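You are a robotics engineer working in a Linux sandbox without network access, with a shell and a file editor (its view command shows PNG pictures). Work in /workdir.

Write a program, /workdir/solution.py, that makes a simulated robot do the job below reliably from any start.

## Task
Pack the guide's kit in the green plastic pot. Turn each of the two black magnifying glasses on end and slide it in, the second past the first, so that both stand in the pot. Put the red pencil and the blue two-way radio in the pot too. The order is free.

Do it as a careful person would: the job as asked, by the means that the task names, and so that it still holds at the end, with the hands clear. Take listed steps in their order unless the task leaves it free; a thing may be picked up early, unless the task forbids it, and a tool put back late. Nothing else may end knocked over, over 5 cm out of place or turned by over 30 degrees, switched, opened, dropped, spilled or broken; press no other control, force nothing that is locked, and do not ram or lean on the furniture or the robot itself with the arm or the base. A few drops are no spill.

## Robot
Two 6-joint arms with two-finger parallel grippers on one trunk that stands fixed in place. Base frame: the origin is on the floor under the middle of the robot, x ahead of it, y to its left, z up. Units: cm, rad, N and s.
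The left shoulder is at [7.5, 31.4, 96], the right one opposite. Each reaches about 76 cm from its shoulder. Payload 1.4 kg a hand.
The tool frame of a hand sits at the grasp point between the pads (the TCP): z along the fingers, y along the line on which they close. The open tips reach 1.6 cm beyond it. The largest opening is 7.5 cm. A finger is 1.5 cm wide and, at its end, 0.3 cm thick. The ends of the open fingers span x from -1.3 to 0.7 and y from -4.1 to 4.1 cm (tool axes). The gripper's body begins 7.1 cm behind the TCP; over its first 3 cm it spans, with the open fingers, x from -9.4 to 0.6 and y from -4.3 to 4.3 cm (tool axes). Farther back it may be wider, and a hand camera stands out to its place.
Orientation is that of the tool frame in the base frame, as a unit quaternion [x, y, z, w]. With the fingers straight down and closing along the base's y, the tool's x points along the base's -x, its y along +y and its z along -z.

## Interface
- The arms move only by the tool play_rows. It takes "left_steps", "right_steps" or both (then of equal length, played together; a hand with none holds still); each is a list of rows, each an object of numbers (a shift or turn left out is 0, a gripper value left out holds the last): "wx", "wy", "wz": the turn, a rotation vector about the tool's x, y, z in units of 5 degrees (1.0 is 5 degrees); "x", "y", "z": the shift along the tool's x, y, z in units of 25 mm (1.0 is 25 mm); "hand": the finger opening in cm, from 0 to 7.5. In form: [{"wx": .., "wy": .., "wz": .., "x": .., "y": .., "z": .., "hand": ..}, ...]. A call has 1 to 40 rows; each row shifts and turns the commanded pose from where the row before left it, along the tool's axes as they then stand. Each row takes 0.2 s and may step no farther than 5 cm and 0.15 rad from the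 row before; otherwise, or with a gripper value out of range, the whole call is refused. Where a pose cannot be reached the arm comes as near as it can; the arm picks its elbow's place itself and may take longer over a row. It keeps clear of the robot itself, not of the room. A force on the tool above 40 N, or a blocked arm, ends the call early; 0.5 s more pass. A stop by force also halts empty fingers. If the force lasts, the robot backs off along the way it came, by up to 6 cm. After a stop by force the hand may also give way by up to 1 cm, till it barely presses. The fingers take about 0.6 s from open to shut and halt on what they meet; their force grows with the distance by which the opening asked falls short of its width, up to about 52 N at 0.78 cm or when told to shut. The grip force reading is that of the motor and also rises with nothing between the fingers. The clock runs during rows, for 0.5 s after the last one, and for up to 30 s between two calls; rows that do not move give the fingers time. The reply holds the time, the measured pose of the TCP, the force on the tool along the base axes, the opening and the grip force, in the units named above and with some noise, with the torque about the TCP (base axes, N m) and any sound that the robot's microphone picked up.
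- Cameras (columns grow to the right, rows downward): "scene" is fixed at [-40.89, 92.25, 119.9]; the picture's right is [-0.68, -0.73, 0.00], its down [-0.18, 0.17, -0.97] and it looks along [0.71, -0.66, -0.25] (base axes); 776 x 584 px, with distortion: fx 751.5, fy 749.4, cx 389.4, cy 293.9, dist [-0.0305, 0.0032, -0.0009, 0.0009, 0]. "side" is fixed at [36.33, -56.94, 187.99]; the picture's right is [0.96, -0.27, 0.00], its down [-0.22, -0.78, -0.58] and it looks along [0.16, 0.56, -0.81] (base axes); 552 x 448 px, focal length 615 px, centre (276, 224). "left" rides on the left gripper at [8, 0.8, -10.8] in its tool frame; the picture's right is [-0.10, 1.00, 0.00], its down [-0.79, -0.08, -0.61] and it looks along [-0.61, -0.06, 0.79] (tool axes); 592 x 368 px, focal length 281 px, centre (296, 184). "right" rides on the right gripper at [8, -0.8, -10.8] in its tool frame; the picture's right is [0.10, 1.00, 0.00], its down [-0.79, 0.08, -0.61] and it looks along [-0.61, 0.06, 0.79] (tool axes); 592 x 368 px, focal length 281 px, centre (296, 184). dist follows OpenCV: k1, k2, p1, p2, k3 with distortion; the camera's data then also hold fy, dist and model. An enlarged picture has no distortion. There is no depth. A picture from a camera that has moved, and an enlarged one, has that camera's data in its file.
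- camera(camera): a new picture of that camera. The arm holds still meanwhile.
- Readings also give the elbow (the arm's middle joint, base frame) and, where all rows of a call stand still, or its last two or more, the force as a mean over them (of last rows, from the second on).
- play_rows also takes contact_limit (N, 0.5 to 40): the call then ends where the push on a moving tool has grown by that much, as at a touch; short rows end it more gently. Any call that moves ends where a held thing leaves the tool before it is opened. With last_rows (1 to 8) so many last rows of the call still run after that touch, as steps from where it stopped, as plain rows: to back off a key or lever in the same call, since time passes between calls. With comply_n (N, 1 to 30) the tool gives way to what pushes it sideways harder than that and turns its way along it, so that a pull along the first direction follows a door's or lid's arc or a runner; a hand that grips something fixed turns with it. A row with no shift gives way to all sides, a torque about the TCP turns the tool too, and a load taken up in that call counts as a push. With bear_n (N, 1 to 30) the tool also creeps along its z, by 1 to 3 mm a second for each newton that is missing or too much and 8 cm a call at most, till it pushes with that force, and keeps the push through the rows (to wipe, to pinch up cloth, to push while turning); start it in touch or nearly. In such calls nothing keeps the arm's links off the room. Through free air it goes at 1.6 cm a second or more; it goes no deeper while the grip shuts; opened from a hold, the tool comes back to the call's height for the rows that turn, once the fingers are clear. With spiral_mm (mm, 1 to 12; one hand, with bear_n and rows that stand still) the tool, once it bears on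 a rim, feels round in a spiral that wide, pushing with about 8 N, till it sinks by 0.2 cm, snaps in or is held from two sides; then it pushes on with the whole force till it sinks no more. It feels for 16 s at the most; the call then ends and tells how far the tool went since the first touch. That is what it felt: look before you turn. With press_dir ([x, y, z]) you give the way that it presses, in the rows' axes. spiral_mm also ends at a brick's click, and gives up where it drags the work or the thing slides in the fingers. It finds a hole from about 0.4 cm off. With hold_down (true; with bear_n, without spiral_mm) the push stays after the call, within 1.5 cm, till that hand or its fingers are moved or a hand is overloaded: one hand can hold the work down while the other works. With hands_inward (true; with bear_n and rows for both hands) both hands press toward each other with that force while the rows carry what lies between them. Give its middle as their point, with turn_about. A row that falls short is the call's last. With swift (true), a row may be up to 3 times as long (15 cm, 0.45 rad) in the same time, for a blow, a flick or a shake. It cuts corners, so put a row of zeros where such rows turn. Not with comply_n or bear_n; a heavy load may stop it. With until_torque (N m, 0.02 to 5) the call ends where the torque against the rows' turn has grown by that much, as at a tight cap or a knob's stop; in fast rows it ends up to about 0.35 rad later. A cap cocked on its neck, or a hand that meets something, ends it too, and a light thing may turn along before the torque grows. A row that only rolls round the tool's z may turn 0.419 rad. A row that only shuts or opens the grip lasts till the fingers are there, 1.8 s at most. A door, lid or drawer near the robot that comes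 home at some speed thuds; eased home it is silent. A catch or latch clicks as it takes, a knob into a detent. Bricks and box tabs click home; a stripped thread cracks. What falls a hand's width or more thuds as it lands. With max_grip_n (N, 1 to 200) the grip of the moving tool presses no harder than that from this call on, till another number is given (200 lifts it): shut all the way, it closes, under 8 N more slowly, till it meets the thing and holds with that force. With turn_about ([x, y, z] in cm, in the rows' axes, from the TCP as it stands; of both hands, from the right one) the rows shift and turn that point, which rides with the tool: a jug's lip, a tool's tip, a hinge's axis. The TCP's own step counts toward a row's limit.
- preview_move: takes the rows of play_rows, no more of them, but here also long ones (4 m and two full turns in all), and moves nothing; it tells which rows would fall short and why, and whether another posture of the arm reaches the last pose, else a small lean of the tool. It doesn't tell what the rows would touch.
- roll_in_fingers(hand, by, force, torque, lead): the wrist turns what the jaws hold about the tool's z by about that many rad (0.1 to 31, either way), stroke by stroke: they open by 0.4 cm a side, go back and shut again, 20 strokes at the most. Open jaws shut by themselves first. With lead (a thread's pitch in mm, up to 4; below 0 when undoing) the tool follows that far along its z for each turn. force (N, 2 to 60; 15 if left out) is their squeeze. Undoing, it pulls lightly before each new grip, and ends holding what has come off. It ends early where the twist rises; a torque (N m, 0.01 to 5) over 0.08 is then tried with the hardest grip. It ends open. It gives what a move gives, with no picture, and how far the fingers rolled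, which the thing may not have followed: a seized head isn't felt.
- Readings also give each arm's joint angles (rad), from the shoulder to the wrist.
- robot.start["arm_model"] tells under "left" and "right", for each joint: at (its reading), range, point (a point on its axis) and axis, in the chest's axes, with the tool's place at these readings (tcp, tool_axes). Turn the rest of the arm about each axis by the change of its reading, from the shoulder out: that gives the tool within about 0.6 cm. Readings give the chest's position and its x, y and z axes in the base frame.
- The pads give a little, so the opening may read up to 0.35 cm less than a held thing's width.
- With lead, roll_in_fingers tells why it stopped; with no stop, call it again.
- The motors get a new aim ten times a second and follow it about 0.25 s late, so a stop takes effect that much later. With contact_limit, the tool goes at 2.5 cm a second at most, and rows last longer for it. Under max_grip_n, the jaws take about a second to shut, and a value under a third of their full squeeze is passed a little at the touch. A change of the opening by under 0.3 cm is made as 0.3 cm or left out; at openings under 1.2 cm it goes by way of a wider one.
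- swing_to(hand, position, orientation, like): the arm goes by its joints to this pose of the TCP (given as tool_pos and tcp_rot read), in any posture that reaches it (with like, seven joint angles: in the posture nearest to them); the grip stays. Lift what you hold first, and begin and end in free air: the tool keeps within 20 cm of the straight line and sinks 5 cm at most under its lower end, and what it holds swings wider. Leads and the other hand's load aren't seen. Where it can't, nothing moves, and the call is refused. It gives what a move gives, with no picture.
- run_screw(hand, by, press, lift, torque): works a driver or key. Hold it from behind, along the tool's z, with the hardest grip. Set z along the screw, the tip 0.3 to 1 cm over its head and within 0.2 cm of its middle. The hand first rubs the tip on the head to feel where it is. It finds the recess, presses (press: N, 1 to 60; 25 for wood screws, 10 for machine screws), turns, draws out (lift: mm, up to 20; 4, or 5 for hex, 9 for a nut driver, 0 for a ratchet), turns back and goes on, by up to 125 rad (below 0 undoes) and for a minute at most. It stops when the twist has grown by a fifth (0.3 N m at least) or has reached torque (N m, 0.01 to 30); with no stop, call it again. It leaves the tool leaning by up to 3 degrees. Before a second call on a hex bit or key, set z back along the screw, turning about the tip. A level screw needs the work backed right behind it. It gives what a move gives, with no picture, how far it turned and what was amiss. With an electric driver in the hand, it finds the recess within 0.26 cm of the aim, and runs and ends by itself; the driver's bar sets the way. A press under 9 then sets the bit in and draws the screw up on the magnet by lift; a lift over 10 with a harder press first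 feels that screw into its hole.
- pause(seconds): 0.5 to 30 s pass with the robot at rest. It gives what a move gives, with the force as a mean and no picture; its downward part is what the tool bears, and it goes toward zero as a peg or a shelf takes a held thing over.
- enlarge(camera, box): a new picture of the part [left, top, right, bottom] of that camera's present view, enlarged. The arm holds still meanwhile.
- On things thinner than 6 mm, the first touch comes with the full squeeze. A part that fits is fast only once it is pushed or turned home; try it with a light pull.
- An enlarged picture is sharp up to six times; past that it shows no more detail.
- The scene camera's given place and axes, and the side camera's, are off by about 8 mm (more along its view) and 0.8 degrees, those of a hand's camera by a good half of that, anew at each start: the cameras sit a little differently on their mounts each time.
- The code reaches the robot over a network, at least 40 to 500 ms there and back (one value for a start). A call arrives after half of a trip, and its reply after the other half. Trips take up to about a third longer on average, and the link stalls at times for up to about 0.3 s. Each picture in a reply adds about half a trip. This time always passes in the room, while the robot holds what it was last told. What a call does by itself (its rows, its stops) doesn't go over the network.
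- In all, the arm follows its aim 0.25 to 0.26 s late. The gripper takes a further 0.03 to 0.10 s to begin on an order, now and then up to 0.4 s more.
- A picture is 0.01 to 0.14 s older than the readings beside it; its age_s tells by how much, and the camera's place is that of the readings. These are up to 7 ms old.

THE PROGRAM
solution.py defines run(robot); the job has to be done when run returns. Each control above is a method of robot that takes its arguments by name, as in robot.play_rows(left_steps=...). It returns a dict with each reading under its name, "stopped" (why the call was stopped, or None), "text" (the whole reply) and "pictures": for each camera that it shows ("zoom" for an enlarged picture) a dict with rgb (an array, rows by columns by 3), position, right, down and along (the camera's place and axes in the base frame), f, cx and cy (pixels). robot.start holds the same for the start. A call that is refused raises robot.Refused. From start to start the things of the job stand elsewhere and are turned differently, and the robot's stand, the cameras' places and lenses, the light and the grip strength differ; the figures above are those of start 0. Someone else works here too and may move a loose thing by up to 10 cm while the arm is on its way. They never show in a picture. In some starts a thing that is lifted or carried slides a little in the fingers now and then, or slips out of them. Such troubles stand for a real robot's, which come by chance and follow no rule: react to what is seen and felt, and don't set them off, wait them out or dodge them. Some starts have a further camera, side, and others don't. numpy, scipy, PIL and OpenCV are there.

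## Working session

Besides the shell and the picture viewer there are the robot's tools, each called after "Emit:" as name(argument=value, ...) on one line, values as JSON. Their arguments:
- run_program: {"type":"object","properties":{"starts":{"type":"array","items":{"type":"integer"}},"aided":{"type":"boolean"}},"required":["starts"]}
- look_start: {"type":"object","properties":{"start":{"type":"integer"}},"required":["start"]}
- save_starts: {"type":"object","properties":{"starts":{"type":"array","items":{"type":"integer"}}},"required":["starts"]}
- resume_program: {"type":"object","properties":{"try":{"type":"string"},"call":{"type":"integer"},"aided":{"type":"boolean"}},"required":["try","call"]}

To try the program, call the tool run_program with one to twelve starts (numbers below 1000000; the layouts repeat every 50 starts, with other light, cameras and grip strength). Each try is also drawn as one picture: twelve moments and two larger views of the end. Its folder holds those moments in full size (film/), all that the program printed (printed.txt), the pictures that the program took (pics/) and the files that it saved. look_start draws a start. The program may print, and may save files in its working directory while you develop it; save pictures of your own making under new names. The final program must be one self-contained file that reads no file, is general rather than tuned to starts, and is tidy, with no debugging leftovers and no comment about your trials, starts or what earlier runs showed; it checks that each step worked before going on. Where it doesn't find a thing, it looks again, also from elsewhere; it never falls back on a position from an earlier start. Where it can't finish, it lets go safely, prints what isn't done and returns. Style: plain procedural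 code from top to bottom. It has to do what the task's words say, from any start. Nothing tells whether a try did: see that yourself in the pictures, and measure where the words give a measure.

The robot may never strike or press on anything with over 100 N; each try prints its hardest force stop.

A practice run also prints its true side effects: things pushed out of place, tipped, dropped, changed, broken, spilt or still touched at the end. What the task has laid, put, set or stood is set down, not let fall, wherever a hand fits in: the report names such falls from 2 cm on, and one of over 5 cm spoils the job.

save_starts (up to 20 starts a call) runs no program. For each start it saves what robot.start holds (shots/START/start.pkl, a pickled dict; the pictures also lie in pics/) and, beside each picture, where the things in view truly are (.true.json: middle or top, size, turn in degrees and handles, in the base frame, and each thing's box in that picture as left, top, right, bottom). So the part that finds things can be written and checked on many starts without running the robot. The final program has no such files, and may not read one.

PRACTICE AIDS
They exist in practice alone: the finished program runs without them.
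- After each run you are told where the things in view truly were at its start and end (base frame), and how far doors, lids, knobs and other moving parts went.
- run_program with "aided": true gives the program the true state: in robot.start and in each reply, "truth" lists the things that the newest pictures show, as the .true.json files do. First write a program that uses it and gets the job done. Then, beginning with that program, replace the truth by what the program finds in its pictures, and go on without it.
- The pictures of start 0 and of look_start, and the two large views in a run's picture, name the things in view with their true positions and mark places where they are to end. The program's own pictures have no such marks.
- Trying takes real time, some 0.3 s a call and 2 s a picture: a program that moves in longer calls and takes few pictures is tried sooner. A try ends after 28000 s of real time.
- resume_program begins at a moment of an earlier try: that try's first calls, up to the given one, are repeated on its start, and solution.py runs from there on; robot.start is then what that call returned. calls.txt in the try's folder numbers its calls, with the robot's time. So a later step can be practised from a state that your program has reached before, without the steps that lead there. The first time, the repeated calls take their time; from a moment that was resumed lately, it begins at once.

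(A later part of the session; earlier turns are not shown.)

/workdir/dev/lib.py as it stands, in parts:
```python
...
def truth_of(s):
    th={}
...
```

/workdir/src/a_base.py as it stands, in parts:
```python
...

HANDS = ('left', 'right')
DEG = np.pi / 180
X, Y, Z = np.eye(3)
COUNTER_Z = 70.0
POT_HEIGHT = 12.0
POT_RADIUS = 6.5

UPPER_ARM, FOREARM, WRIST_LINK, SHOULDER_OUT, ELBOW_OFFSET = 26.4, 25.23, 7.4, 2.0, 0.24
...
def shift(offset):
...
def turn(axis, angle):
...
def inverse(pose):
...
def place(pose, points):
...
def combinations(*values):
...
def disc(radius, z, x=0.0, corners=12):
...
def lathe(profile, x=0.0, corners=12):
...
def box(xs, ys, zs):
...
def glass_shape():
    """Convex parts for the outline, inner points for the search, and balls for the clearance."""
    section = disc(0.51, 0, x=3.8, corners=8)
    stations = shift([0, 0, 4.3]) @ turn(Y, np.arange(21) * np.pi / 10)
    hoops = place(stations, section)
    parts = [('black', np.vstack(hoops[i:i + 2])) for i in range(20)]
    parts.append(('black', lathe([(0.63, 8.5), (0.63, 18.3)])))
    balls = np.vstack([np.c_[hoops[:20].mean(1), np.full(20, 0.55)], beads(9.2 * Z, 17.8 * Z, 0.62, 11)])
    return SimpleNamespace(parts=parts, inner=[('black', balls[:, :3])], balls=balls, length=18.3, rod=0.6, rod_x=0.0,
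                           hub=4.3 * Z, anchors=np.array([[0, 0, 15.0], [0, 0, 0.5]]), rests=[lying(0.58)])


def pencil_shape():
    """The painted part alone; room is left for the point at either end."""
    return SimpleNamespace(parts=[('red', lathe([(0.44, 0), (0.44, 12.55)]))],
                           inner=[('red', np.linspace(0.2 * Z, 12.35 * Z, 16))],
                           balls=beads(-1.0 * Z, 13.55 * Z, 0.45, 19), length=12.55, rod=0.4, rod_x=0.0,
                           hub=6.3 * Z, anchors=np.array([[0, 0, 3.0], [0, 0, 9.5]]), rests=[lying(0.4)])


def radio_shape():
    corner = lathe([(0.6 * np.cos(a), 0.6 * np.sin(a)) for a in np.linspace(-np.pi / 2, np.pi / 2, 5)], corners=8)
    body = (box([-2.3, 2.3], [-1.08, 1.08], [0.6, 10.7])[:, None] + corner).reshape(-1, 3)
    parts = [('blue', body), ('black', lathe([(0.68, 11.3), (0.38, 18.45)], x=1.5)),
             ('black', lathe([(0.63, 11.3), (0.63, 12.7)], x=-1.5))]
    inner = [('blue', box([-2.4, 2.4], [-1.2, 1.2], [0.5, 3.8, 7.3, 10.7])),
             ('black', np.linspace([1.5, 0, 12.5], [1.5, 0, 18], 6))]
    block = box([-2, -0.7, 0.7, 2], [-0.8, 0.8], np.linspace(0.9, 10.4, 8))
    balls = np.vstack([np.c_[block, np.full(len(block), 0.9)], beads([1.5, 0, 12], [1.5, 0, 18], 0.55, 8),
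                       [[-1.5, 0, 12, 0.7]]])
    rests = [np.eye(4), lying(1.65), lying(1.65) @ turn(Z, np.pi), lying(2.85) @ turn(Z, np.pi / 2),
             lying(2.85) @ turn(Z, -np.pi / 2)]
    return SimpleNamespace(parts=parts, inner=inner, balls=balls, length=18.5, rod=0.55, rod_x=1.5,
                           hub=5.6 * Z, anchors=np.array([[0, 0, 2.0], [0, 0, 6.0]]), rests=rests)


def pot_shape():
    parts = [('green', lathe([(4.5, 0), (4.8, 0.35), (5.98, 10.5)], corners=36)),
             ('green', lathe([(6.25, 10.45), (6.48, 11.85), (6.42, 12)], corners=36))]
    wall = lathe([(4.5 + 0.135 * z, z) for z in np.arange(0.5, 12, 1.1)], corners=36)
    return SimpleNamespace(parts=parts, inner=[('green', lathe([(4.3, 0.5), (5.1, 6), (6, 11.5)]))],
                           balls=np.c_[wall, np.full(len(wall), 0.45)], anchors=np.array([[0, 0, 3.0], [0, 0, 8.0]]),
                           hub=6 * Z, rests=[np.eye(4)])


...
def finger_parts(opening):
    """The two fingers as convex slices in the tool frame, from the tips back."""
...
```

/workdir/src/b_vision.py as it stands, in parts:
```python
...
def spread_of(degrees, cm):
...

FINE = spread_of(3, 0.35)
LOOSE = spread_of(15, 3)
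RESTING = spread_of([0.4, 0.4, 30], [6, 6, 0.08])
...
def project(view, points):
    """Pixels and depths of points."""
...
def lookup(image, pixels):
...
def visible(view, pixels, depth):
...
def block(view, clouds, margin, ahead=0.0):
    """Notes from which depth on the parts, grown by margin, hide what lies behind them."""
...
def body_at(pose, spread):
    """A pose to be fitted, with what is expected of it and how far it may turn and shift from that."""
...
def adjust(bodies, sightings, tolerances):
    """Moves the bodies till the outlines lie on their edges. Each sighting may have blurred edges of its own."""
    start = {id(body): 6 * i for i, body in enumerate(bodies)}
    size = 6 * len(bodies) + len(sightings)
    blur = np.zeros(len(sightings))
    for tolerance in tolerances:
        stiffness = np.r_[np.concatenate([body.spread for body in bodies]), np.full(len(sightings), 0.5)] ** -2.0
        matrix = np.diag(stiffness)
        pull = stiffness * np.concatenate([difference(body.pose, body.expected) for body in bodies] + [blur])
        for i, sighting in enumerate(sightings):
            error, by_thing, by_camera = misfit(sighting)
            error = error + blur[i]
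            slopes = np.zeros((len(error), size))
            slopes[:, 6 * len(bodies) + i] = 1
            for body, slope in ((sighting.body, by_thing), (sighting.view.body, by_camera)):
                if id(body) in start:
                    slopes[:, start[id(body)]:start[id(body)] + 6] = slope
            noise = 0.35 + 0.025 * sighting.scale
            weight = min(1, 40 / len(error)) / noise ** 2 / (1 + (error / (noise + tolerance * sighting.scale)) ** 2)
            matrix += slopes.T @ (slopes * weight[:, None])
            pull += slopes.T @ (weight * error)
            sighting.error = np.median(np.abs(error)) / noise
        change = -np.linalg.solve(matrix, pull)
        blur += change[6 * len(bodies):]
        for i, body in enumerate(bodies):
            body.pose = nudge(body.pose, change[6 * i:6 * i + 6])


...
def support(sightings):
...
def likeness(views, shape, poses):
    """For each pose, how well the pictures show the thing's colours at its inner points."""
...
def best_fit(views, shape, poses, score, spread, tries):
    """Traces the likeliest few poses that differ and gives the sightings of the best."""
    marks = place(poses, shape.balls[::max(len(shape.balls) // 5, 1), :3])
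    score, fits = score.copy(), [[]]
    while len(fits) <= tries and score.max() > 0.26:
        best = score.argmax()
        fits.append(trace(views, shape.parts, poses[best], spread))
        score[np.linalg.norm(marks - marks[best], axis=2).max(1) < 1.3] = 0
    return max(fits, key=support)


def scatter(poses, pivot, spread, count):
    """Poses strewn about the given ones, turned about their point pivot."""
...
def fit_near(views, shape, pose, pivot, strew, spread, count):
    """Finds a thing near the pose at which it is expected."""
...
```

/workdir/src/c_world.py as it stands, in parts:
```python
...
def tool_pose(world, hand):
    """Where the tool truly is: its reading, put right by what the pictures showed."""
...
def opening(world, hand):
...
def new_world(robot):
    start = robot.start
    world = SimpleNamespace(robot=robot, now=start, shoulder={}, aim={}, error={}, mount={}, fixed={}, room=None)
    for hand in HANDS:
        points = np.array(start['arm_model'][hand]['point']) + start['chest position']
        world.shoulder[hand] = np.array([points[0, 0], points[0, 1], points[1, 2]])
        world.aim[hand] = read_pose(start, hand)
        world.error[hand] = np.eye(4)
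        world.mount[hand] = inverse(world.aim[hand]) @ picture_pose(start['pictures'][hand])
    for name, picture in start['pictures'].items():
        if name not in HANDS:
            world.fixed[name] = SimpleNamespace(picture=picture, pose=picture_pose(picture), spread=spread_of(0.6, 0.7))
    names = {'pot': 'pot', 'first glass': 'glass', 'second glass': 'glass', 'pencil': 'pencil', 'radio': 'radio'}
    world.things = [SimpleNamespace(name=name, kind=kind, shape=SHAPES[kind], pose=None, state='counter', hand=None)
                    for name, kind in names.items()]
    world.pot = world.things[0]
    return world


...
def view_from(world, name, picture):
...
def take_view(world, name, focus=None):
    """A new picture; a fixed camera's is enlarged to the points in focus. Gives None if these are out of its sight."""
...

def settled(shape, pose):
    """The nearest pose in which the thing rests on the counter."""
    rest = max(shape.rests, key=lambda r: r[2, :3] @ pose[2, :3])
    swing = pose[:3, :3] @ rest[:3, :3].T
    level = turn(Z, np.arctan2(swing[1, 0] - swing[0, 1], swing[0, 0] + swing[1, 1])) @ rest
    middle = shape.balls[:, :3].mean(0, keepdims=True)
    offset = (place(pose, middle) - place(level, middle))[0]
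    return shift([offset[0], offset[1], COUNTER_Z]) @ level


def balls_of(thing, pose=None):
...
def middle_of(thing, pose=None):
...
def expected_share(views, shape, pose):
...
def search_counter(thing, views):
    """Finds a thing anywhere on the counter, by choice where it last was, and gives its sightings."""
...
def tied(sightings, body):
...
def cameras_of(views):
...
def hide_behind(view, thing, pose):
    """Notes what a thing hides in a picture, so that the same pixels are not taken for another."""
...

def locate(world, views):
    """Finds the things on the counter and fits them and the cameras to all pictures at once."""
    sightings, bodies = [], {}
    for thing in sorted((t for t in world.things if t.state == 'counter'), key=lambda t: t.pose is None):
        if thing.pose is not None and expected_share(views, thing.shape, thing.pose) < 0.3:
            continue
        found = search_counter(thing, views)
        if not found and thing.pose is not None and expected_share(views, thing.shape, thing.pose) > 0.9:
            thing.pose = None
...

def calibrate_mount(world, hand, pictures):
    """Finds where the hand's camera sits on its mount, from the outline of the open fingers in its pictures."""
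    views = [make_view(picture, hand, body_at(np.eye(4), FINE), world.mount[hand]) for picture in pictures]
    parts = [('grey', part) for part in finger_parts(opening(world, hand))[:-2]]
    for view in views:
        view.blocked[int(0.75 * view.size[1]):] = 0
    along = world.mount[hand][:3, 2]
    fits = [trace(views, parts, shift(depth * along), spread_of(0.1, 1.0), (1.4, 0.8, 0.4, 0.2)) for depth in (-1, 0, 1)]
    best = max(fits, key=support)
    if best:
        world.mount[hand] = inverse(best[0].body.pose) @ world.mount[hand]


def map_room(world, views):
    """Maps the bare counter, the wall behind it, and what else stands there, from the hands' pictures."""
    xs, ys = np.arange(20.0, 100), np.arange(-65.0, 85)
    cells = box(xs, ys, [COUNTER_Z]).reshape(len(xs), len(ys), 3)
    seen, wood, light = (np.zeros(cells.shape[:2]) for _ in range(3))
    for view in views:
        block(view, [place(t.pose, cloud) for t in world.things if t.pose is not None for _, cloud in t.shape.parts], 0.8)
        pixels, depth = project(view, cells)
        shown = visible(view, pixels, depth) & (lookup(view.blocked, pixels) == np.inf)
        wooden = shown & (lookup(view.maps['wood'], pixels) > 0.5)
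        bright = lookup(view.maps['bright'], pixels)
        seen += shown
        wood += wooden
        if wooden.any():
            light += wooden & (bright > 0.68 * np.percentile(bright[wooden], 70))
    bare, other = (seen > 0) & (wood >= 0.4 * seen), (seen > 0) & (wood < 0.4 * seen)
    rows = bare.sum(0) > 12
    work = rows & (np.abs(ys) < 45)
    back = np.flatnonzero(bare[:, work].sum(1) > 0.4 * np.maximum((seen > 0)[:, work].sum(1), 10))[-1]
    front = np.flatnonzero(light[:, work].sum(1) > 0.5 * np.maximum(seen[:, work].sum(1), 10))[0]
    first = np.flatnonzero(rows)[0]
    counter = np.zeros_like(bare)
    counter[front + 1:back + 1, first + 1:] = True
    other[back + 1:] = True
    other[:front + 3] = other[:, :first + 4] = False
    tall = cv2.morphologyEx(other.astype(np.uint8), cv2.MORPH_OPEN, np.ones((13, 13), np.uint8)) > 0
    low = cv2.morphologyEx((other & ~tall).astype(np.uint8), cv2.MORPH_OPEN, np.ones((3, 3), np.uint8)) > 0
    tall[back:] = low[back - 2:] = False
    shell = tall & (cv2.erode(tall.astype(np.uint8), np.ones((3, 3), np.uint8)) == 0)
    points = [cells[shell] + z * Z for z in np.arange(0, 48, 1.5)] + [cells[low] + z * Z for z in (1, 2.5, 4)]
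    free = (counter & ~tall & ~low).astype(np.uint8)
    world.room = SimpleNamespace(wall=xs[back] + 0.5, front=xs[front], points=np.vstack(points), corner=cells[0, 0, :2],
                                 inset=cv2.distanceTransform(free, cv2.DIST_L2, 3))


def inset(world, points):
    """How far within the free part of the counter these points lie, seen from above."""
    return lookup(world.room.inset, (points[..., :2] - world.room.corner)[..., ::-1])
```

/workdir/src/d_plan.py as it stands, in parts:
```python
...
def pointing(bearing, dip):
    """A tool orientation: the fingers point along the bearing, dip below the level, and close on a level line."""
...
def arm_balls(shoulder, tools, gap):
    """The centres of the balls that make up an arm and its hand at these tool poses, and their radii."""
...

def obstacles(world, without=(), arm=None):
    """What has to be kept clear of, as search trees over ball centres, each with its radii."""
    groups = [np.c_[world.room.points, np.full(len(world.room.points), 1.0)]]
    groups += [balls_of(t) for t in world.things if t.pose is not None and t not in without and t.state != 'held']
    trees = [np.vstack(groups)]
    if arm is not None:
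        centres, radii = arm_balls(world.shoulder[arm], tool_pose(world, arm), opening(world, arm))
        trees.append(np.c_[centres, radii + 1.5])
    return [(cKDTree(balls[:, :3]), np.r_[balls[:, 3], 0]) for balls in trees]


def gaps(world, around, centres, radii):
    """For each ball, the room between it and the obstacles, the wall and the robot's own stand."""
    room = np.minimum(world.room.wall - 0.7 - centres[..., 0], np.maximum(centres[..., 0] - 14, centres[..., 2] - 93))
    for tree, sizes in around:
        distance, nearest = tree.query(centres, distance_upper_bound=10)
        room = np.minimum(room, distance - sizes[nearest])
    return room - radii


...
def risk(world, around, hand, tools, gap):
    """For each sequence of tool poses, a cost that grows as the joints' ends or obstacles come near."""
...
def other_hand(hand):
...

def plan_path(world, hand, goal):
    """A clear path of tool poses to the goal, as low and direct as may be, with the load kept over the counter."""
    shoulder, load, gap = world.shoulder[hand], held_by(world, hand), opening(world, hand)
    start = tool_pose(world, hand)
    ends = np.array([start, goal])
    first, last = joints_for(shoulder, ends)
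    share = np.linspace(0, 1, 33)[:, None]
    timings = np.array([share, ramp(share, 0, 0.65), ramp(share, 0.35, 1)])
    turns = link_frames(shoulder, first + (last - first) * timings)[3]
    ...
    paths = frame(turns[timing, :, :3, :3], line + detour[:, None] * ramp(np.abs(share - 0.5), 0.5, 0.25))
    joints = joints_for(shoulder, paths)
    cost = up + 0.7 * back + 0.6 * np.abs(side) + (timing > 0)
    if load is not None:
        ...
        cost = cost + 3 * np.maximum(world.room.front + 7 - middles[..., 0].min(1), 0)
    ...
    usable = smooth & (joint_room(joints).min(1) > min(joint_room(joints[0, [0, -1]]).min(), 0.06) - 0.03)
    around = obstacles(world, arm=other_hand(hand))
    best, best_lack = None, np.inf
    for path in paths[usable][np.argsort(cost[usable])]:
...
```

```bash
cd /workdir; python3 - <<'E'
exec(open('/workdir/dev/lib.py').read())
for t in truth_of(1): print(t)
E
python3 - <<'E'
s=open('/workdir/src/b_vision.py').read()
s=s.replace("np.full(len(sightings), 0.5)] ** -2.0","np.full(len(sightings), 0.7)] ** -2.0").replace("error = error + blur[i]","error = error + blur[i] - EDGE_LOSS")
s=s.replace("FINE = spread_of(3, 0.35)","EDGE_LOSS = 0.6  # pixels by which a colour ends short of a thing's outline\nFINE = spread_of(3, 0.35)")
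open('/workdir/src/b_vision.py','w').write(s)
s=open('/workdir/src/a_base.py').read()
s=s.replace("lathe([(4.5, 0), (4.8, 0.35), (5.98, 10.5)]","lathe([(4.45, 0), (4.68, 0.3), (6.0, 10.5)]")
s=s.replace("disc(0.51, 0, x=3.8, corners=8)","disc(0.5, 0, x=3.77, corners=8)").replace("(0.63, 18.3)])))","(0.63, 18.25)])))")
s=s.replace("box([-2.3, 2.3], [-1.08, 1.08], [0.6, 10.7])","box([-2.25, 2.25], [-1.03, 1.03], [0.6, 10.7])")
open('/workdir/src/a_base.py','w').write(s)
E
python3 dev/t3.py 0 1 4 10 14 15 19 21 24 27 31 37
```

```text
{'name': 'magnifying glass', 'centre': [41.9, 20.3, 70.6], 'size': [18.3, 8.6, 1.2], 'yaw': -103.0, 'tilt': 0, 'foot_top_z': [70.0, 71.2], 'box': [120, 131, 233, 175]}
{'name': 'plastic plant pot', 'centre': [55.9, -13.0, 76.0], 'size': [13.0, 13.0, 12.0], 'yaw': -52.0, 'tilt': 0, 'foot_top_z': [70.0, 82.0], 'box': [0, 206, 71, 293]}
{'name': 'magnifying glass', 'centre': [38.5, -2.1, 70.6], 'size': [18.3, 8.6, 1.2], 'yaw': -90.0, 'tilt': 0, 'foot_top_z': [70.0, 71.2], 'box': [0, 117, 97, 164]}
{'name': 'coloured pencil', 'centre': [41.0, -26.4, 70.4], 'size': [1.0, 14.0, 0.8], 'yaw': -89.0, 'tilt': 0, 'foot_top_z': [70.0, 70.8]}
{'name': 'two-way radio', 'centre': [59.1, -27.4, 79.2], 'size': [5.8, 3.4, 18.5], 'yaw': -154.0, 'tilt': 0, 'foot_top_z': [70.0, 88.5]}
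{'name': 'award certificate stand', 'centre': [56.0, 44.9, 92.0], 'size': [30.0, 11.0, 44.1], 'yaw': -88.0, 'tilt': 0, 'foot_top_z': [70.0, 114.1], 'box': [232, 171, 414, 345]}
{'name': 'computer mouse', 'centre': [40.2, 44.9, 71.9], 'size': [6.3, 11.2, 3.8], 'yaw': -60.0, 'tilt': 0, 'foot_top_z': [70.0, 73.8], 'box': [297, 98, 353, 160]}
0  pot  0.8 -0.0 n3 q0.91 gla  0.6  0.2 n8 q0.99 gla  0.5 -0.0 n7 q0.98 pen  0.3 -0.4 n8 q0.96 rad  0.9 -0.3 n6 q0.86 | 39.0 77.5 [] 4.4s
1  pot  0.3 -0.3 n8 q0.91 gla  0.1  0.1 n8 q0.95 gla  0.3  0.3 n8 q0.97 pen -0.7 -0.3 n6 q0.96 rad  0.1 -0.5 n6 q0.75 | 29.0 66.5 [[56.0, 44.9, 92.0]] 4.8s
4  pot  0.4  0.2 n7 q0.93 gla  0.3  0.4 n8 q0.95 gla  0.3  0.7 n7 q0.96 pen -0.2 -0.2 n7 q0.97 rad  0.3 -0.0 n6 q0.75 | 25.0 67.5 [] 4.6s
10  pot  0.4  0.6 n5 q0.93 gla  0.2  0.6 n8 q0.98 gla  0.3  0.9 n8 q0.96 pen -0.1  0.7 n8 q0.97 rad  0.5  0.2 n7 q0.94 | 39.0 76.5 [] 4.6s
14  pot -0.0  0.5 n7 q0.97 gla -0.3  0.6 n8 q0.98 gla -0.2  0.6 n8 q0.97 pen -0.2 -0.1 n8 q0.97 rad  0.0  0.4 n5 q0.86 | 33.0 71.5 [] 4.7s
15  pot  0.3  0.2 n7 q0.89 gla  0.2  0.3 n8 q0.98 gla  0.4  0.4 n6 q0.99 pen  0.3 -0.3 n6 q0.96 rad  0.3  0.2 n4 q0.89 | 33.0 71.5 [[61.0, 57.9, 92.0]] 5.1s
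19  pot  0.3 -0.0 n6 q0.94 gla  0.1  0.2 n8 q0.98 gla  0.2  0.3 n7 q0.98 pen -0.5 -0.3 n8 q0.96 rad  0.1 -0.3 n6 q0.84 | 34.0 71.5 [[61.0, 63.4, 92.0]] 5.2s
21  pot  0.2 -0.3 n7 q0.84 gla  0.1 -0.0 n8 q0.93 gla  0.3 -0.1 n7 q0.94 pen -0.2 -0.4 n8 q0.98 rad -0.0 -0.4 n5 q0.82 | 27.0 71.5 [[61.0, 59.7, 92.0]] 4.8s
24  pot  0.1  0.0 n6 q0.92 gla -0.2  0.0 n8 q0.97 gla -0.1  0.2 n7 q0.95 pen -0.7 -0.1 n6 q0.95 rad -0.1 -0.0 n8 q0.85 | 38.0 75.5 [[61.7, 48.0, 92.0]] 5.2s
27  pot  0.1  0.4 n6 q0.86 gla  0.2  0.7 n8 q0.97 gla  0.0  0.6 n8 q0.90 pen -0.3  0.9 n5 q0.98 rad  0.3  0.4 n8 q0.89 | 28.0 66.5 [[52.5, 43.0, 92.0]] 5.1s
31  pot  0.0 -0.0 n8 q0.95 gla -0.1  0.1 n7 q0.97 gla  0.1  0.0 n5 q0.91 pen -0.1  0.0 n8 q0.97 rad -0.2 -0.1 n5 q0.93 | 34.0 70.5 [] 5.0s
37  pot  1.0  0.2 n6 q0.96 gla  0.8  0.4 n7 q0.98 gla  0.9  0.6 n7 q0.99 pen  0.8 -0.3 n8 q0.98 rad  1.1 -0.2 n6 q0.98 | 39.0 77.5 [] 5.1s
```

```bash
cd /workdir; python3 - <<'E'
exec(open('/workdir/dev/lib.py').read())
A=[]
for s in range(50):
    st=pickle.load(open(f'shots/{s}/start.pkl','rb'))
    A.append(st['left_tool_pos']+st['right_tool_pos']+st['left_tcp_rot']+st['right_tcp_rot'])
A=np.array(A); print(A.min(0),A.max(0)); print(A[:12,:6]); print((A[:,1]-A[:,4]).min())
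names={}
for s in range(50):
    for t in truth_of(s): names.setdefault(t['name'],[]).append(t['centre'])
for k,v in names.items(): print(k,len(v),np.min(v,0),np.max(v,0))
E
```

```text
[ 20.26   5.29 100.71  25.18 -29.71  88.47  -0.     1.    -0.01  -0.    -0.     1.    -0.    -0.  ] [ 31.91  52.37 103.32  39.9   -3.43 101.3    0.     1.     0.01   0.01   0.     1.     0.01   0.01]
[[ 22.85  50.   101.26  26.92  -5.04 101.13]
 [ 28.89  42.4  100.8   30.76 -24.66 101.1 ]
 [ 28.14  43.53 100.89  29.36 -15.68 101.12]
 [ 23.9   48.93 101.    26.68  -6.07 101.16]
 [ 28.54  17.38 101.12  25.91  -8.79 101.14]
 [ 26.6   46.3  101.07  25.35 -10.27 101.15]
 [ 27.4   44.57 100.8   28.9  -16.44 101.05]
 [ 28.63  17.04 101.26  25.57  -9.67 101.06]
 [ 22.29  49.4  101.05  26.98  -4.53 101.25]
 [ 22.55  50.43 101.1   26.73  -5.83 101.17]
 [ 23.85  48.91 101.08  26.83  -5.4  101.16]
 [ 28.82  42.72 100.95  31.97 -22.9  101.11]]
21.88
magnifying glass 100 [33.3 -6.8 70.6] [64.4 43.3 70.6]
plastic plant pot 50 [ 38.9 -13.2  76. ] [69.7 24.7 76. ]
coloured pencil 50 [ 35.1 -33.4  70.4] [59.9  5.6 70.4]
two-way radio 50 [ 46.  -33.3  79.2] [71.5  0.  79.2]
computer mouse 37 [35.  40.2 71.9] [50.2 69.3 71.9]
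award certificate stand 32 [50.8 40.2 92. ] [66.  64.3 92. ]
```

```bash
cd /workdir; python3 - <<'E'
s=open('src/a_base.py').read()
s=s.replace("COUNTER_Z = 70.0\nPOT_HEIGHT = 12.0\nPOT_RADIUS = 6.5\n","COUNTER_Z, COUNTER_DEPTH = 70.0, 35.0\nPOT_HEIGHT, POT_RADIUS, POT_FLOOR = 12.0, 6.5, 0.3\n")
s=s.replace("length=18.3, rod=0.6, rod_x=0.0,","rod=0.6,\n                           holds=np.outer([15.0, 16.3], Z),")
s=s.replace("length=12.55, rod=0.4, rod_x=0.0,","rod=0.4, holds=np.outer([11.5], Z),")
s=s.replace("length=18.5, rod=0.55, rod_x=1.5,","rod=0.5,\n                           holds=np.outer([15.2, 16.6], Z) + 1.5 * X,")
open('src/a_base.py','w').write(s)

s=open('src/c_world.py').read()
old=s[s.index('def map_room('):s.index('def inset(')]
new='''def map_room(world, views):
    """Maps the bare counter, the wall behind it, and what else stands there, from the hands' pictures."""
    xs, ys = np.arange(20.0, 100), np.arange(-65.0, 85)
    cells = box(xs, ys, [COUNTER_Z]).reshape(len(xs), len(ys), 3)
    seen, wood = np.zeros((2,) + cells.shape[:2])
    for view in views:
        block(view, [place(t.pose, cloud) for t in world.things if t.pose is not None for _, cloud in t.shape.parts], 0.8)
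        pixels, depth = project(view, cells)
        shown = visible(view, pixels, depth) & (lookup(view.blocked, pixels) == np.inf)
        seen += shown
        wood += shown & (lookup(view.maps['wood'], pixels) > 0.5)
    bare, other = (seen > 0) & (wood >= 0.4 * seen), (seen > 0) & (wood < 0.4 * seen)
    work = (bare.sum(0) > 12) & (np.abs(ys) < 45)
    back = np.flatnonzero(bare[:, work].sum(1) > 0.4 * np.maximum((seen > 0)[:, work].sum(1), 10))[-1]
    front = max(back - int(COUNTER_DEPTH) + 1, 0)
    end = np.flatnonzero(bare[front:back].sum(0) > 12)[0]
    counter = np.zeros_like(bare)
    counter[front + 1:back + 1, end + 1:] = True
    other[back + 1:] = True
    other[:front + 2] = other[:, :end + 4] = False
    tall = cv2.morphologyEx(other.astype(np.uint8), cv2.MORPH_OPEN, np.ones((13, 13), np.uint8)) > 0
    low = cv2.morphologyEx((other & ~tall).astype(np.uint8), cv2.MORPH_OPEN, np.ones((3, 3), np.uint8)) > 0
    tall[back:] = low[back - 2:] = False
    shell = tall & (cv2.erode(tall.astype(np.uint8), np.ones((3, 3), np.uint8)) == 0)
    points = [cells[shell] + z * Z for z in np.arange(0, 48, 1.5)] + [cells[low] + z * Z for z in (1, 2.5, 4)]
    free = (counter & ~tall & ~low).astype(np.uint8)
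    world.room = SimpleNamespace(wall=xs[back] + 0.5, front=xs[front], points=np.vstack(points), corner=cells[0, 0, :2],
                                 inset=cv2.distanceTransform(free, cv2.DIST_L2, 3))


'''
s=s.replace(old,new)
old=s[s.index('def locate(world, views):'):s.index('def calibrate_mount(')]
new='''def find_on_counter(thing, views, bodies, sightings):
    """Gives the sightings of a thing on the counter, all tied to one body."""
    found = search_counter(thing, views)
    if not found and thing.pose is not None and expected_share(views, thing.shape, thing.pose) > 0.9:
        thing.pose = None
        found = search_counter(thing, views)
    if not found:
        return []
    body = body_at(settled(thing.shape, found[0].body.pose), RESTING)
    adjust(bodies + [body], sightings + tied(found, body), (20, 5, 2, 1, 0.4, 0.2))
    hub = shift(place(body.pose, thing.shape.hub[None])[0])
    poses = hub @ turn(Z, np.arange(1 if thing.kind == 'pot' else 120) * 3 * DEG) @ inverse(hub) @ body.pose
    again = best_fit(views, thing.shape, poses, likeness(views, thing.shape, poses) + 0.2, RESTING, 2)
    if support(again) > 0.9 * support(found):
        found, body.pose = again, again[0].body.pose
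        body.expected = settled(thing.shape, body.pose)
    return tied(found, body)


def find_in_hand(world, thing, views):
    """Gives the sightings of a held thing, by its own hand's camera and by the others."""
    shape, pivot = thing.shape, inverse(thing.in_hand)[:3, 3]
    expected = tool_pose(world, thing.hand) @ thing.in_hand
    found = fit_near([v for v in views if v.name != thing.hand], shape, expected, pivot, spread_of(6, 0.7), LOOSE, 6000)
    body = body_at(expected, LOOSE)
    if found:
        body.pose = found[0].body.pose
    for view in views:
        if view.name == thing.hand:
            found += fit_near([view], shape, view.body.pose @ thing.in_hand, pivot, spread_of(3, 0.4), spread_of(3, 0.8), 1500)
    return tied(found, body)


def find_in_pot(world, thing, views):
    """Gives the sightings of a thing that has been put in the pot and may have toppled there."""
    shape = thing.shape
    poses = scatter(thing.pose[None], shape.hub, spread_of([13, 13, 20], [1.2, 1.2, 0.3]), 30000)
    poses = poses[overlap(world.pot, shape, poses) < 0.7]
    away = np.linalg.norm(place(poses, shape.anchors) - place(thing.pose, shape.anchors), axis=2).mean(1)
    return best_fit(views, shape, poses, likeness(views, shape, poses) + 0.1 - 0.01 * away, spread_of(5, 0.6), 3)


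def overlap(pot, shape, poses):
    """How far the thing reaches through the pot's wall or floor at each pose."""
    centres = place(poses, shape.balls[:, :3]) - pot.pose[:3, 3]
    out = np.linalg.norm(centres[..., :2], axis=-1) + shape.balls[:, 3] - inner_radius(centres[..., 2])
    below = POT_FLOOR + shape.balls[:, 3] - centres[..., 2]
    return np.maximum(np.where(centres[..., 2] < POT_HEIGHT, out, -np.inf), below).max(-1)


def inner_radius(height):
    return 4.6 + 0.122 * height


def locate(world, views):
    """Finds the things and fits them and the cameras to all pictures at once."""
    sightings, bodies = [], cameras_of(views)
    for thing in sorted(world.things, key=lambda t: (t is not world.pot, STATES.index(t.state), t.pose is None)):
        if thing.state == 'held':
            found = find_in_hand(world, thing, views)
        elif thing.pose is not None and expected_share(views, thing.shape, thing.pose) < 0.3:
            found = []
        elif thing.state == 'packed':
            found = find_in_pot(world, thing, views)
        else:
            found = find_on_counter(thing, views, bodies, sightings)
        thing.sightings = found
        if found:
            bodies.append(found[0].body)
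            sightings += found
            adjust(bodies, sightings, (5, 1, 0.4, 0.2, 0.1) if thing.state == 'held' else (0.4, 0.2, 0.1))
            thing.pose = found[0].body.pose
            for view in views:
                hide_behind(view, thing, thing.pose)
    sightings = [s for s in sightings if s.error < 2.5]
    adjust(bodies, sightings, (0.1, 0.05))
    for view in views:
        if view.name in HANDS and any(s.view is view for s in sightings):
            world.error[view.name] = inverse(view.read) @ view.body.pose
    for thing in world.things:
        thing.sightings = [s for s in thing.sightings if s.error < 2.5]
        if thing.sightings:
            thing.pose = thing.sightings[0].body.pose
            if thing.state == 'held':
                thing.in_hand = inverse(tool_pose(world, thing.hand)) @ thing.pose
    #D dev_look(world, views)


def look(world, about=None):
    """Takes pictures with all cameras, the fixed ones enlarged to the space about a point or over the counter."""
    if about is None:
        focus = box([world.room.front - 2, world.room.wall], [-42, 55], [COUNTER_Z, COUNTER_Z + 22])
    else:
        focus = box([-12, 12], [-12, 12], [0, 32]) + [about[0], about[1], COUNTER_Z - 1]
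    views = [take_view(world, name, focus) for name in (*world.fixed, *HANDS)]
    locate(world, [view for view in views if view is not None])


'''
s=s.replace(old,new)
s=s.replace("pose=None, state='counter', hand=None)","pose=None, state='counter', hand=None,\n                                    sightings=[])")
s=s.replace("fixed={}, room=None)","fixed={}, room=None,\n                            lane=None)")
open('src/c_world.py','w').write(s)
s=open('src/a_base.py').read()
s=s.replace("HANDS = ('left', 'right')\n","HANDS = ('left', 'right')\nSTATES = ('counter', 'held', 'packed')\n")
open('src/a_base.py','w').write(s)
s=open('src/b_vision.py').read()
s=s.replace('''    marks = place(poses, shape.balls[::max(len(shape.balls) // 5, 1), :3])
    score, fits = score.copy(), [[]]
    while len(fits) <= tries and score.max() > 0.26:''','''    marks = place(poses, shape.balls[::max(len(shape.balls) // 5, 1), :3])
    score, fits = score.copy(), [[]]
    while len(fits) <= tries and score.max(initial=0) > 0.26:''')
open('src/b_vision.py','w').write(s)

s=open('src/d_plan.py').read()
old=s[s.index('def obstacles('):s.index('def gaps(')]
new='''def obstacles(world, without=None):
    """What has to be kept clear of: balls, with a search tree over their centres."""
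    groups = [np.c_[world.room.points, np.full(len(world.room.points), 1.0)]]
    groups += [balls_of(t) for t in world.things if t.pose is not None and t is not without and t.state != 'held']
    return [ball_tree(np.vstack(groups))]


def ball_tree(balls):
    return cKDTree(balls[:, :3]), np.r_[balls[:, 3], 0]


def arm_obstacle(world, hand, tools):
    centres, radii = arm_balls(world.shoulder[hand], np.asarray(tools), opening(world, hand))
    return [ball_tree(np.c_[centres.reshape(-1, 3), np.tile(np.maximum(radii, 1.5) + 1.5, len(tools))])]


'''
s=s.replace(old,new)
s=s.replace("def plan_path(world, hand, goal):","def plan_path(world, hand, goal, around):").replace("    around = obstacles(world, arm=other_hand(hand))\n","")
open('src/d_plan.py','w').write(s)
E
cat > src/d_plan2.py <<'E'


# ---------------------------------------------------------------- choosing grips and places

APPROACH_GAP = 3.2
HOVER = 4.5
TRANSFER_COST = 2.0


def grips_for(thing):
    """Tool poses in the thing's frame that take it by its rod as it rests, and a cost for each."""
    shape, rest = thing.shape, thing.rest
    if rest[2, 2] > 0.7:
        hold, bearing, dip, flip = combinations(range(len(shape.holds)), np.arange(0, 360, 15) * DEG,
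                                                np.arange(0, 91, 10) * DEG, [0, 1])
        cost = 0.3 * flip + 0.4 * np.abs(dip - 35 * DEG)
    else:
        hold, tilt, dip, flip = combinations(range(len(shape.holds)), np.arange(-24, 25, 6) * DEG,
                                             np.arange(-42, 43, 6) * DEG, [0, 1])
        bearing = np.arctan2(-rest[2, 1], -rest[2, 0]) + tilt
        cost = 7 * tilt ** 2 + 0.3 * dip ** 2
    grips = shift(shape.holds[hold]) @ pointing(bearing, dip) @ turn(Z, flip * np.pi)
    tools = rest @ grips
    tips = np.vstack(finger_parts(2 * shape.rod + 0.3))
    spare = place(tools, tips)[..., 2].min(1) / np.maximum(-tools[:, 2, 2], 1e-3)
    return grips @ shift(np.minimum(spare, -0.2)[:, None] * Z), cost + 0.15 * hold


def ends_of(thing):
    """The frames that the thing may be given: the pencil may go in with either end first."""
    if thing.kind == 'pencil':
        return [thing.pose, thing.pose @ shift(2 * thing.shape.hub) @ turn(Y, np.pi)]
    return [thing.pose]


def berths_for(world, thing):
    """Ways into the pot: the thing's poses, from the pot's foot, above the rim, in it, on the floor and leaning.

    The pot is filled along a lane that runs away from an arm. The glasses stand across the lane and lean to its far
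    end, the radio stands at its near end, and the pencil goes beside the radio.
    """
    if world.lane is None:
        ways = world.pot.pose[:3, 3] - np.array([world.shoulder[hand] for hand in HANDS])
        offset, lanes = combinations(np.arange(-20, 21, 10) * DEG, np.arctan2(ways[:, 1], ways[:, 0]))
        lanes, cost = lanes + offset, 2 * offset ** 2
    else:
        offset = np.arange(-10, 11, 10) * DEG
        lanes, cost = world.lane + offset, 12 * offset ** 2
    spins, sides, lean = np.array([-90, 90]) * DEG, [0.0], 0.0
    if thing.kind == 'glass':
        entry, foot, lean = (0.0, 1.0, 10 * DEG) if world.lane is None else (-1.2, -0.1, 10 * DEG)
    elif thing.kind == 'radio':
        entry, foot = -2.2, -2.1
    else:
        entry, foot, sides, spins = -1.6, -1.6, [-4.0, 4.0], np.arange(0, 360, 15) * DEG
    lane, side, spin_ = combinations(range(len(lanes)), sides, spins)
    floor = 1.6 if thing.kind == 'pencil' else POT_FLOOR
    steps = [(entry, POT_HEIGHT + 2.5, 0), (entry, POT_HEIGHT - 4, 0), (foot, floor, 0), (foot, floor, lean)]
    berths = [turn(Z, lanes[lane]) @ shift(np.outer(side, Y) + [along, 0, height]) @ turn(Y, angle) @ turn(Z, spin_)
              for along, height, angle in steps]
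    return np.stack(berths, 1), cost[lane], lanes[lane]


def reach_costs(world, around, poses, grips):
    """For each hand, pose of the thing and grip: the risk of coming down on it so."""
    tools = poses[:, None] @ grips
    tools = np.stack([tools, shift(HOVER * Z) @ tools], 2)
    return np.array([risk(world, around, hand, tools, APPROACH_GAP) for hand in HANDS])


def free_spots(world, around, thing):
    """Poses in which the thing could be put down, well within the counter and away from all else."""
    shape = thing.shape
    x, y, yaw = combinations(np.arange(world.room.front + 7, world.room.wall - 6, 5), np.arange(-32, 40, 6),
                             np.arange(0, 360, 30) * DEG)
    middle = place(thing.rest, shape.balls[:, :3]).mean(0) * [1, 1, 0]
    poses = shift(np.c_[x, y, np.full(len(x), COUNTER_Z)]) @ turn(Z, yaw) @ shift(-middle) @ thing.rest
    centres = place(poses, shape.balls[:, :3])
    room = np.minimum(gaps(world, around, centres, shape.balls[:, 3]).min(1), inset(world, centres).min(1) - 1)
    cost = 2.5 / np.clip(room, 1, 6) + 0.01 * np.linalg.norm(centres.mean(1) - middle_of(thing), axis=1)
    best = np.argsort(cost)[:min((room > 1.8).sum(), 400)]
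    return poses[best], cost[best]


def onward_plan(world, thing, grips, grip_cost, first):
    """The best way on, given for each hand and grip the cost of holding the thing so.

    It leads straight into the pot, or to a spot on the counter from which one or two more grips get it there.
    """
    around = obstacles(world, thing)
    berths, berth_cost, lanes = berths_for(world, thing)
    entry = np.full((2, len(grips), len(berths)), np.inf)
    usable = (berths[None, :, 0] @ grips[:, None])[..., 2, 0] < 0.2
    tools = (shift(world.pot.pose[:3, 3]) @ berths[None, :, [0, 2, 3]] @ grips[:, None, None])[usable]
    for i, hand in enumerate(HANDS):
        entry[i][usable] = risk(world, around, hand, tools, 2 * thing.shape.rod + 1.2)
    entry += berth_cost
    total = first[..., None] + entry
    h, g, b = np.unravel_index(total.argmin(), total.shape)
    plan = SimpleNamespace(cost=total[h, g, b], hand=HANDS[h], grip=grips[g], berth=berths[b], lane=lanes[b], spot=None)
    if plan.cost < first.min() + entry.min() + TRANSFER_COST:
        return plan
    entry = entry.min(2) + grip_cost
    ranked = [np.argsort(c)[:min(np.isfinite(c).sum(), 14)] for c in (*first, *entry, grip_cost)]
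    useful = np.unique(np.concatenate(ranked))
    spots, spot_cost = free_spots(world, around, thing)
    if not len(spots):
        return plan
    reach = reach_costs(world, around, spots, grips[useful])
    worth = spot_cost + TRANSFER_COST + (reach + entry[:, None, useful]).min((0, 2))
    again = (reach + worth[:, None]).min(1) + grip_cost[useful]
    worth = np.minimum(worth, spot_cost + TRANSFER_COST + (reach + again[:, None]).min((0, 2)))
    total = first[:, None, useful] + reach + worth[:, None]
    h, p, g = np.unravel_index(total.argmin(), total.shape)
    if total[h, p, g] < plan.cost:
        plan = SimpleNamespace(cost=total[h, p, g], hand=HANDS[h], grip=grips[useful[g]], berth=None, spot=spots[p])
    return plan


def plan_fetch(world, thing):
    """The best hand and grip for a thing on the counter. The thing is given the frame that the plan is for."""
    plans = []
    for pose in ends_of(thing):
        thing.rest = rest_of(thing.shape, pose)
        grips, grip_cost = grips_for(thing)
        first = reach_costs(world, obstacles(world, thing), settled(thing.shape, pose)[None], grips)[:, 0] + grip_cost
        plans.append((onward_plan(world, thing, grips, grip_cost, first), pose))
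    plan, thing.pose = min(plans, key=lambda p: p[0].cost)
    thing.rest = rest_of(thing.shape, thing.pose)
    return plan


def plan_delivery(world, thing):
    grips, grip_cost = grips_for(thing)
    grips, grip_cost = np.concatenate([grips, [inverse(thing.in_hand)]]), np.r_[grip_cost, 5]
    first = np.full((2, len(grips)), np.inf)
    first[HANDS.index(thing.hand), -1] = 0
    return onward_plan(world, thing, grips, grip_cost, first)
E
python3 - <<'E'
s=open('/workdir/src/c_world.py').read()
s=s.replace('''def settled(shape, pose):
    """The nearest pose in which the thing rests on the counter."""
    rest = max(shape.rests, key=lambda r: r[2, :3] @ pose[2, :3])
''','''def rest_of(shape, pose):
    flipped = [rest @ turn(Z, np.pi) for rest in shape.rests if len(shape.rests) == 1]
    return max(shape.rests + flipped, key=lambda rest: rest[2, :3] @ pose[2, :3])


def settled(shape, pose):
    """The nearest pose in which the thing rests on the counter."""
    rest = rest_of(shape, pose)
''')
open('/workdir/src/c_world.py','w').write(s)
E
cat > dev/t5.py <<'E'
exec(open('/workdir/dev/lib.py').read())
def true_world(s):
    st=pickle.load(open(f'shots/{s}/start.pkl','rb')); w=new_world(SimpleNamespace(start=st)); tr=truth_of(s)
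    for h in HANDS: calibrate_mount(w,h,[st['pictures'][h]])
    views=[view_from(w,n,p) for n,p in st['pictures'].items()]
    locate(w,views); map_room(w,[v for v in views if v.name in HANDS])
    return w
def describe(p):
    if not np.isfinite(p.cost): return 'NONE'
    g=p.grip; dip=np.degrees(np.arcsin(-g[2,2])); 
    return f"{p.hand[0]}{'T' if p.berth is None else 'D'}{p.cost:.1f}/d{dip:.0f}"
for s in map(int,sys.argv[1:]):
    w=true_world(s); o=''; t0=time.time()
    if any(t.pose is None for t in w.things): print(s,'missing'); continue
    gl=[t for t in w.things if t.kind=='glass']; pl=[plan_fetch(w,t) for t in gl]
    order=[gl[i] for i in np.argsort([p.cost for p in pl])]+[w.things[4],w.things[3]]
    for t in order:
        for k in range(4):
            p=plan_fetch(w,t); o+=' '+describe(p)
            if not np.isfinite(p.cost): break
            if p.berth is None: t.pose=p.spot; continue
            if w.lane is None: w.lane=p.lane
            t.pose=shift(w.pot.pose[:3,3])@p.berth[-1]; t.state='packed'
            if t.kind=='glass': t.pose=shift(t.pose[:3,3])@turn(np.cross(Z,[np.cos(w.lane),np.sin(w.lane),0]),.2)@shift(-t.pose[:3,3])@t.pose
            break
        o+=' |'
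    print(s,w.pot.pose[:2,3].round(),w.room.wall,o,f'{time.time()-t0:.0f}s',flush=True)
E
python3 dev/t5.py 0 1 2 3 4 5
```

```text
0 [68. 18.] 77.5  lD0.9/d-0 | lT4.3/d-0 lD0.9/d-0 | lD1.9/d-0 | lD1.4/d18 | 2s
1 [ 56. -13.] 66.5  lD0.9/d-0 | lD1.0/d-0 | rD0.9/d30 | rD1.5/d12 | 5s
2 [58.  5.] 66.5  rD0.9/d-0 | lD0.9/d18 | rD0.9/d30 | rD1.7/d-0 | 5s
3 [63. 13.] 72.5  lD0.9/d-0 | lT4.2/d-0 lD0.9/d6 | lD1.0/d30 | rD3.0/d-6 | 4s
4 [58. -0.] 66.5  lD0.9/d18 | lD1.1/d24 | lD0.9/d30 | rD1.4/d6 | 4s
5 [60.  6.] 71.5  lD0.9/d6 | lD1.1/d-0 | rD1.0/d20 | rD1.2/d24 | 5s
```

```bash
cd /workdir; (python3 dev/t5.py $(seq 6 27) > /tmp/o1.txt 2>&1 &) ; python3 dev/t5.py $(seq 28 49) > /tmp/o2.txt 2>&1; sleep 15; cat /tmp/o1.txt /tmp/o2.txt
```

```text
6 [62. -8.] 70.5  lD0.9/d-0 | lT4.2/d-0 lD0.9/d-0 | rD1.0/d30 | rD1.4/d6 | 5s
7 [60. 16.] 69.5  lD0.9/d6 | lT4.3/d-0 lD0.9/d6 | rD1.3/d20 | rD1.4/d18 | 5s
8 [64. 16.] 71.5  lT4.3/d-0 lD0.9/d6 | lT4.4/d-36 lD0.9/d-0 | lD1.0/d30 | rD1.6/d12 | 5s
9 [59. 12.] 70.5  lD0.9/d6 | lT4.6/d-42 lD0.9/d6 | lD0.9/d30 | lD1.4/d18 | 3s
10 [66. 11.] 77.5  lD0.9/d-0 | lT4.3/d12 lD0.9/d12 | rD1.0/d20 | rD1.3/d24 | 3s
11 [65. -8.] 77.5  lD1.1/d-6 | lD1.5/d12 | rD0.9/d30 | rD1.2/d24 | 3s
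12 [63. -1.] 69.5  lD1.2/d-6 | lT4.3/d-18 lD0.9/d-0 | NONE | rD1.3/d6 | 8s
13 [ 58. -10.] 66.5  rD0.9/d6 | lD1.2/d6 | rD0.9/d30 | lD2.7/d24 | 7s
14 [55. 17.] 71.5  lD0.9/d12 | lT4.3/d-12 lD0.9/d12 | lD1.0/d20 | rD1.2/d24 | 5s
15 [59.  1.] 62.5  NONE | NONE | NONE | rD1.2/d24 | 17s
16 [ 68. -12.] 76.5  rD2.5/d-12 | lT4.8/d-0 lD1.4/d-12 | rD0.9/d30 | rD1.3/d24 | 3s
17 [67.  2.] 69.5  NONE | NONE | lD0.9/d30 | rD2.6/d-0 | 6s
18 missing
19 [63. 13.] 72.5  lD0.9/d-0 | lD1.3/d-6 | lD1.0/d20 | lD1.3/d24 | 4s
20 [65.  5.] 78.5  lD0.9/d-0 | lT4.2/d-0 lD0.9/d-0 | rD1.0/d20 | lD1.4/d18 | 4s
21 [63.  7.] 71.5  lD0.9/d12 | lD3.5/d24 | lD0.9/d30 | rT4.6/d12 rD1.2/d24 | 10s
22 [57.  2.] 65.5  rD1.3/d12 | lT4.5/d-42 lD0.9/d18 | lD0.9/d30 | rD1.4/d24 | 5s
23 [64. 20.] 71.5  lD0.9/d-0 | lD0.9/d-0 | lD0.9/d30 | lD2.2/d6 | 4s
24 [69. -5.] 76.5  lD1.0/d-6 | lD1.0/d-6 | rD0.9/d30 | rD1.5/d6 | 4s
25 [59.  4.] 71.5  rD0.9/d-0 | lD1.0/d6 | rD0.9/d30 | rD1.4/d24 | 5s
26 [60. -6.] 71.5  lD1.0/d-0 | lT4.5/d-36 lD0.9/d-0 | lD0.9/d30 | rD1.2/d24 | 4s
27 [ 39. -13.] 66.5  lD0.9/d12 | lT4.3/d-24 lD0.9/d12 | rD1.1/d30 | rD1.4/d12 | 6s
28 [65. 19.] 69.5  lD1.7/d6 | lD1.3/d6 | lD0.9/d30 | lD1.5/d24 | 4s
29 [ 66. -10.] 74.5  lD1.1/d-6 | lD1.3/d-12 | rD0.9/d30 | rD1.2/d24 | 3s
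30 [60.  8.] 71.5  lD0.9/d6 | lD0.9/d6 | NONE | rD1.2/d12 | 6s
31 [49. 25.] 69.5  lD0.9/d18 | lT6.1/d-36 lD1.1/d18 | rD1.0/d30 | rD1.2/d24 | 3s
32 [57. 12.] 71.5  lD0.9/d6 | lT4.3/d-0 lD0.9/d12 | rD1.0/d20 | rD1.4/d12 | 6s
33 [65. -1.] 71.5  lD1.0/d-6 | lT4.3/d-24 lD0.9/d-0 | rD0.9/d30 | rD1.2/d24 | 4s
34 [ 66. -11.] 70.5  rD2.2/d-6 | lT4.5/d-0 lD1.2/d-12 | rD0.9/d30 | lD2.0/d24 | 5s
35 [62.  7.] 71.5  lD0.9/d6 | lD0.9/d6 | lD0.9/d30 | rD1.2/d24 | 4s
36 [58.  2.] 65.5  lD0.9/d6 | lD1.6/d-0 | rD0.9/d30 | rD2.7/d-0 | 6s
37 [67. 11.] 77.5  lD0.9/d-0 | lD3.4/d-12 | rD1.1/d-0 | rD2.5/d24 | 3s
38 [54. -8.] 69.5  lD0.9/d-0 | rD1.0/d24 | rD0.9/d30 | rD3.8/d-0 | 6s
39 [59.  3.] 65.5  lD1.0/d12 | NONE | NONE | rD1.5/d18 | 8s
40 [52.  5.] 65.5  lD0.9/d12 | lT4.3/d-12 lD0.9/d12 | lD0.9/d30 | lD2.2/d6 | 7s
41 [60.  5.] 71.5  rD1.9/d18 | lT4.3/d-0 lD0.9/d12 | rD0.9/d30 | lD1.2/d24 | 6s
42 [63.  7.] 72.5  lD0.9/d-0 | lD2.2/d-6 | rD0.9/d30 | lD2.1/d6 | 4s
43 [58. -1.] 70.5  rD1.1/d24 | lD1.5/d-6 | rD0.9/d30 | rT4.6/d6 rD1.3/d18 | 10s
44 [64. -2.] 69.5  lD1.3/d-6 | lD1.8/d24 | NONE | rT4.6/d-0 rD1.2/d24 | 10s
45 [65.  9.] 73.5  lD0.9/d-0 | lD0.9/d-0 | lD1.0/d20 | rT4.7/d18 rD1.3/d24 | 7s
46 [63. 20.] 70.5  lD0.9/d-0 | lT4.3/d-0 lD0.9/d-0 | lD0.9/d30 | lD1.3/d24 | 4s
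47 [65. -0.] 66.5  NONE | NONE | NONE | rD1.4/d12 | 18s
48 [59. -0.] 71.5  lD0.9/d6 | lD1.0/d-0 | rD0.9/d30 | rD1.2/d24 | 4s
49 [48. -7.] 67.5  lD0.9/d6 | lD1.7/d-0 | rD0.9/d40 | rD1.2/d24 | 5s
```

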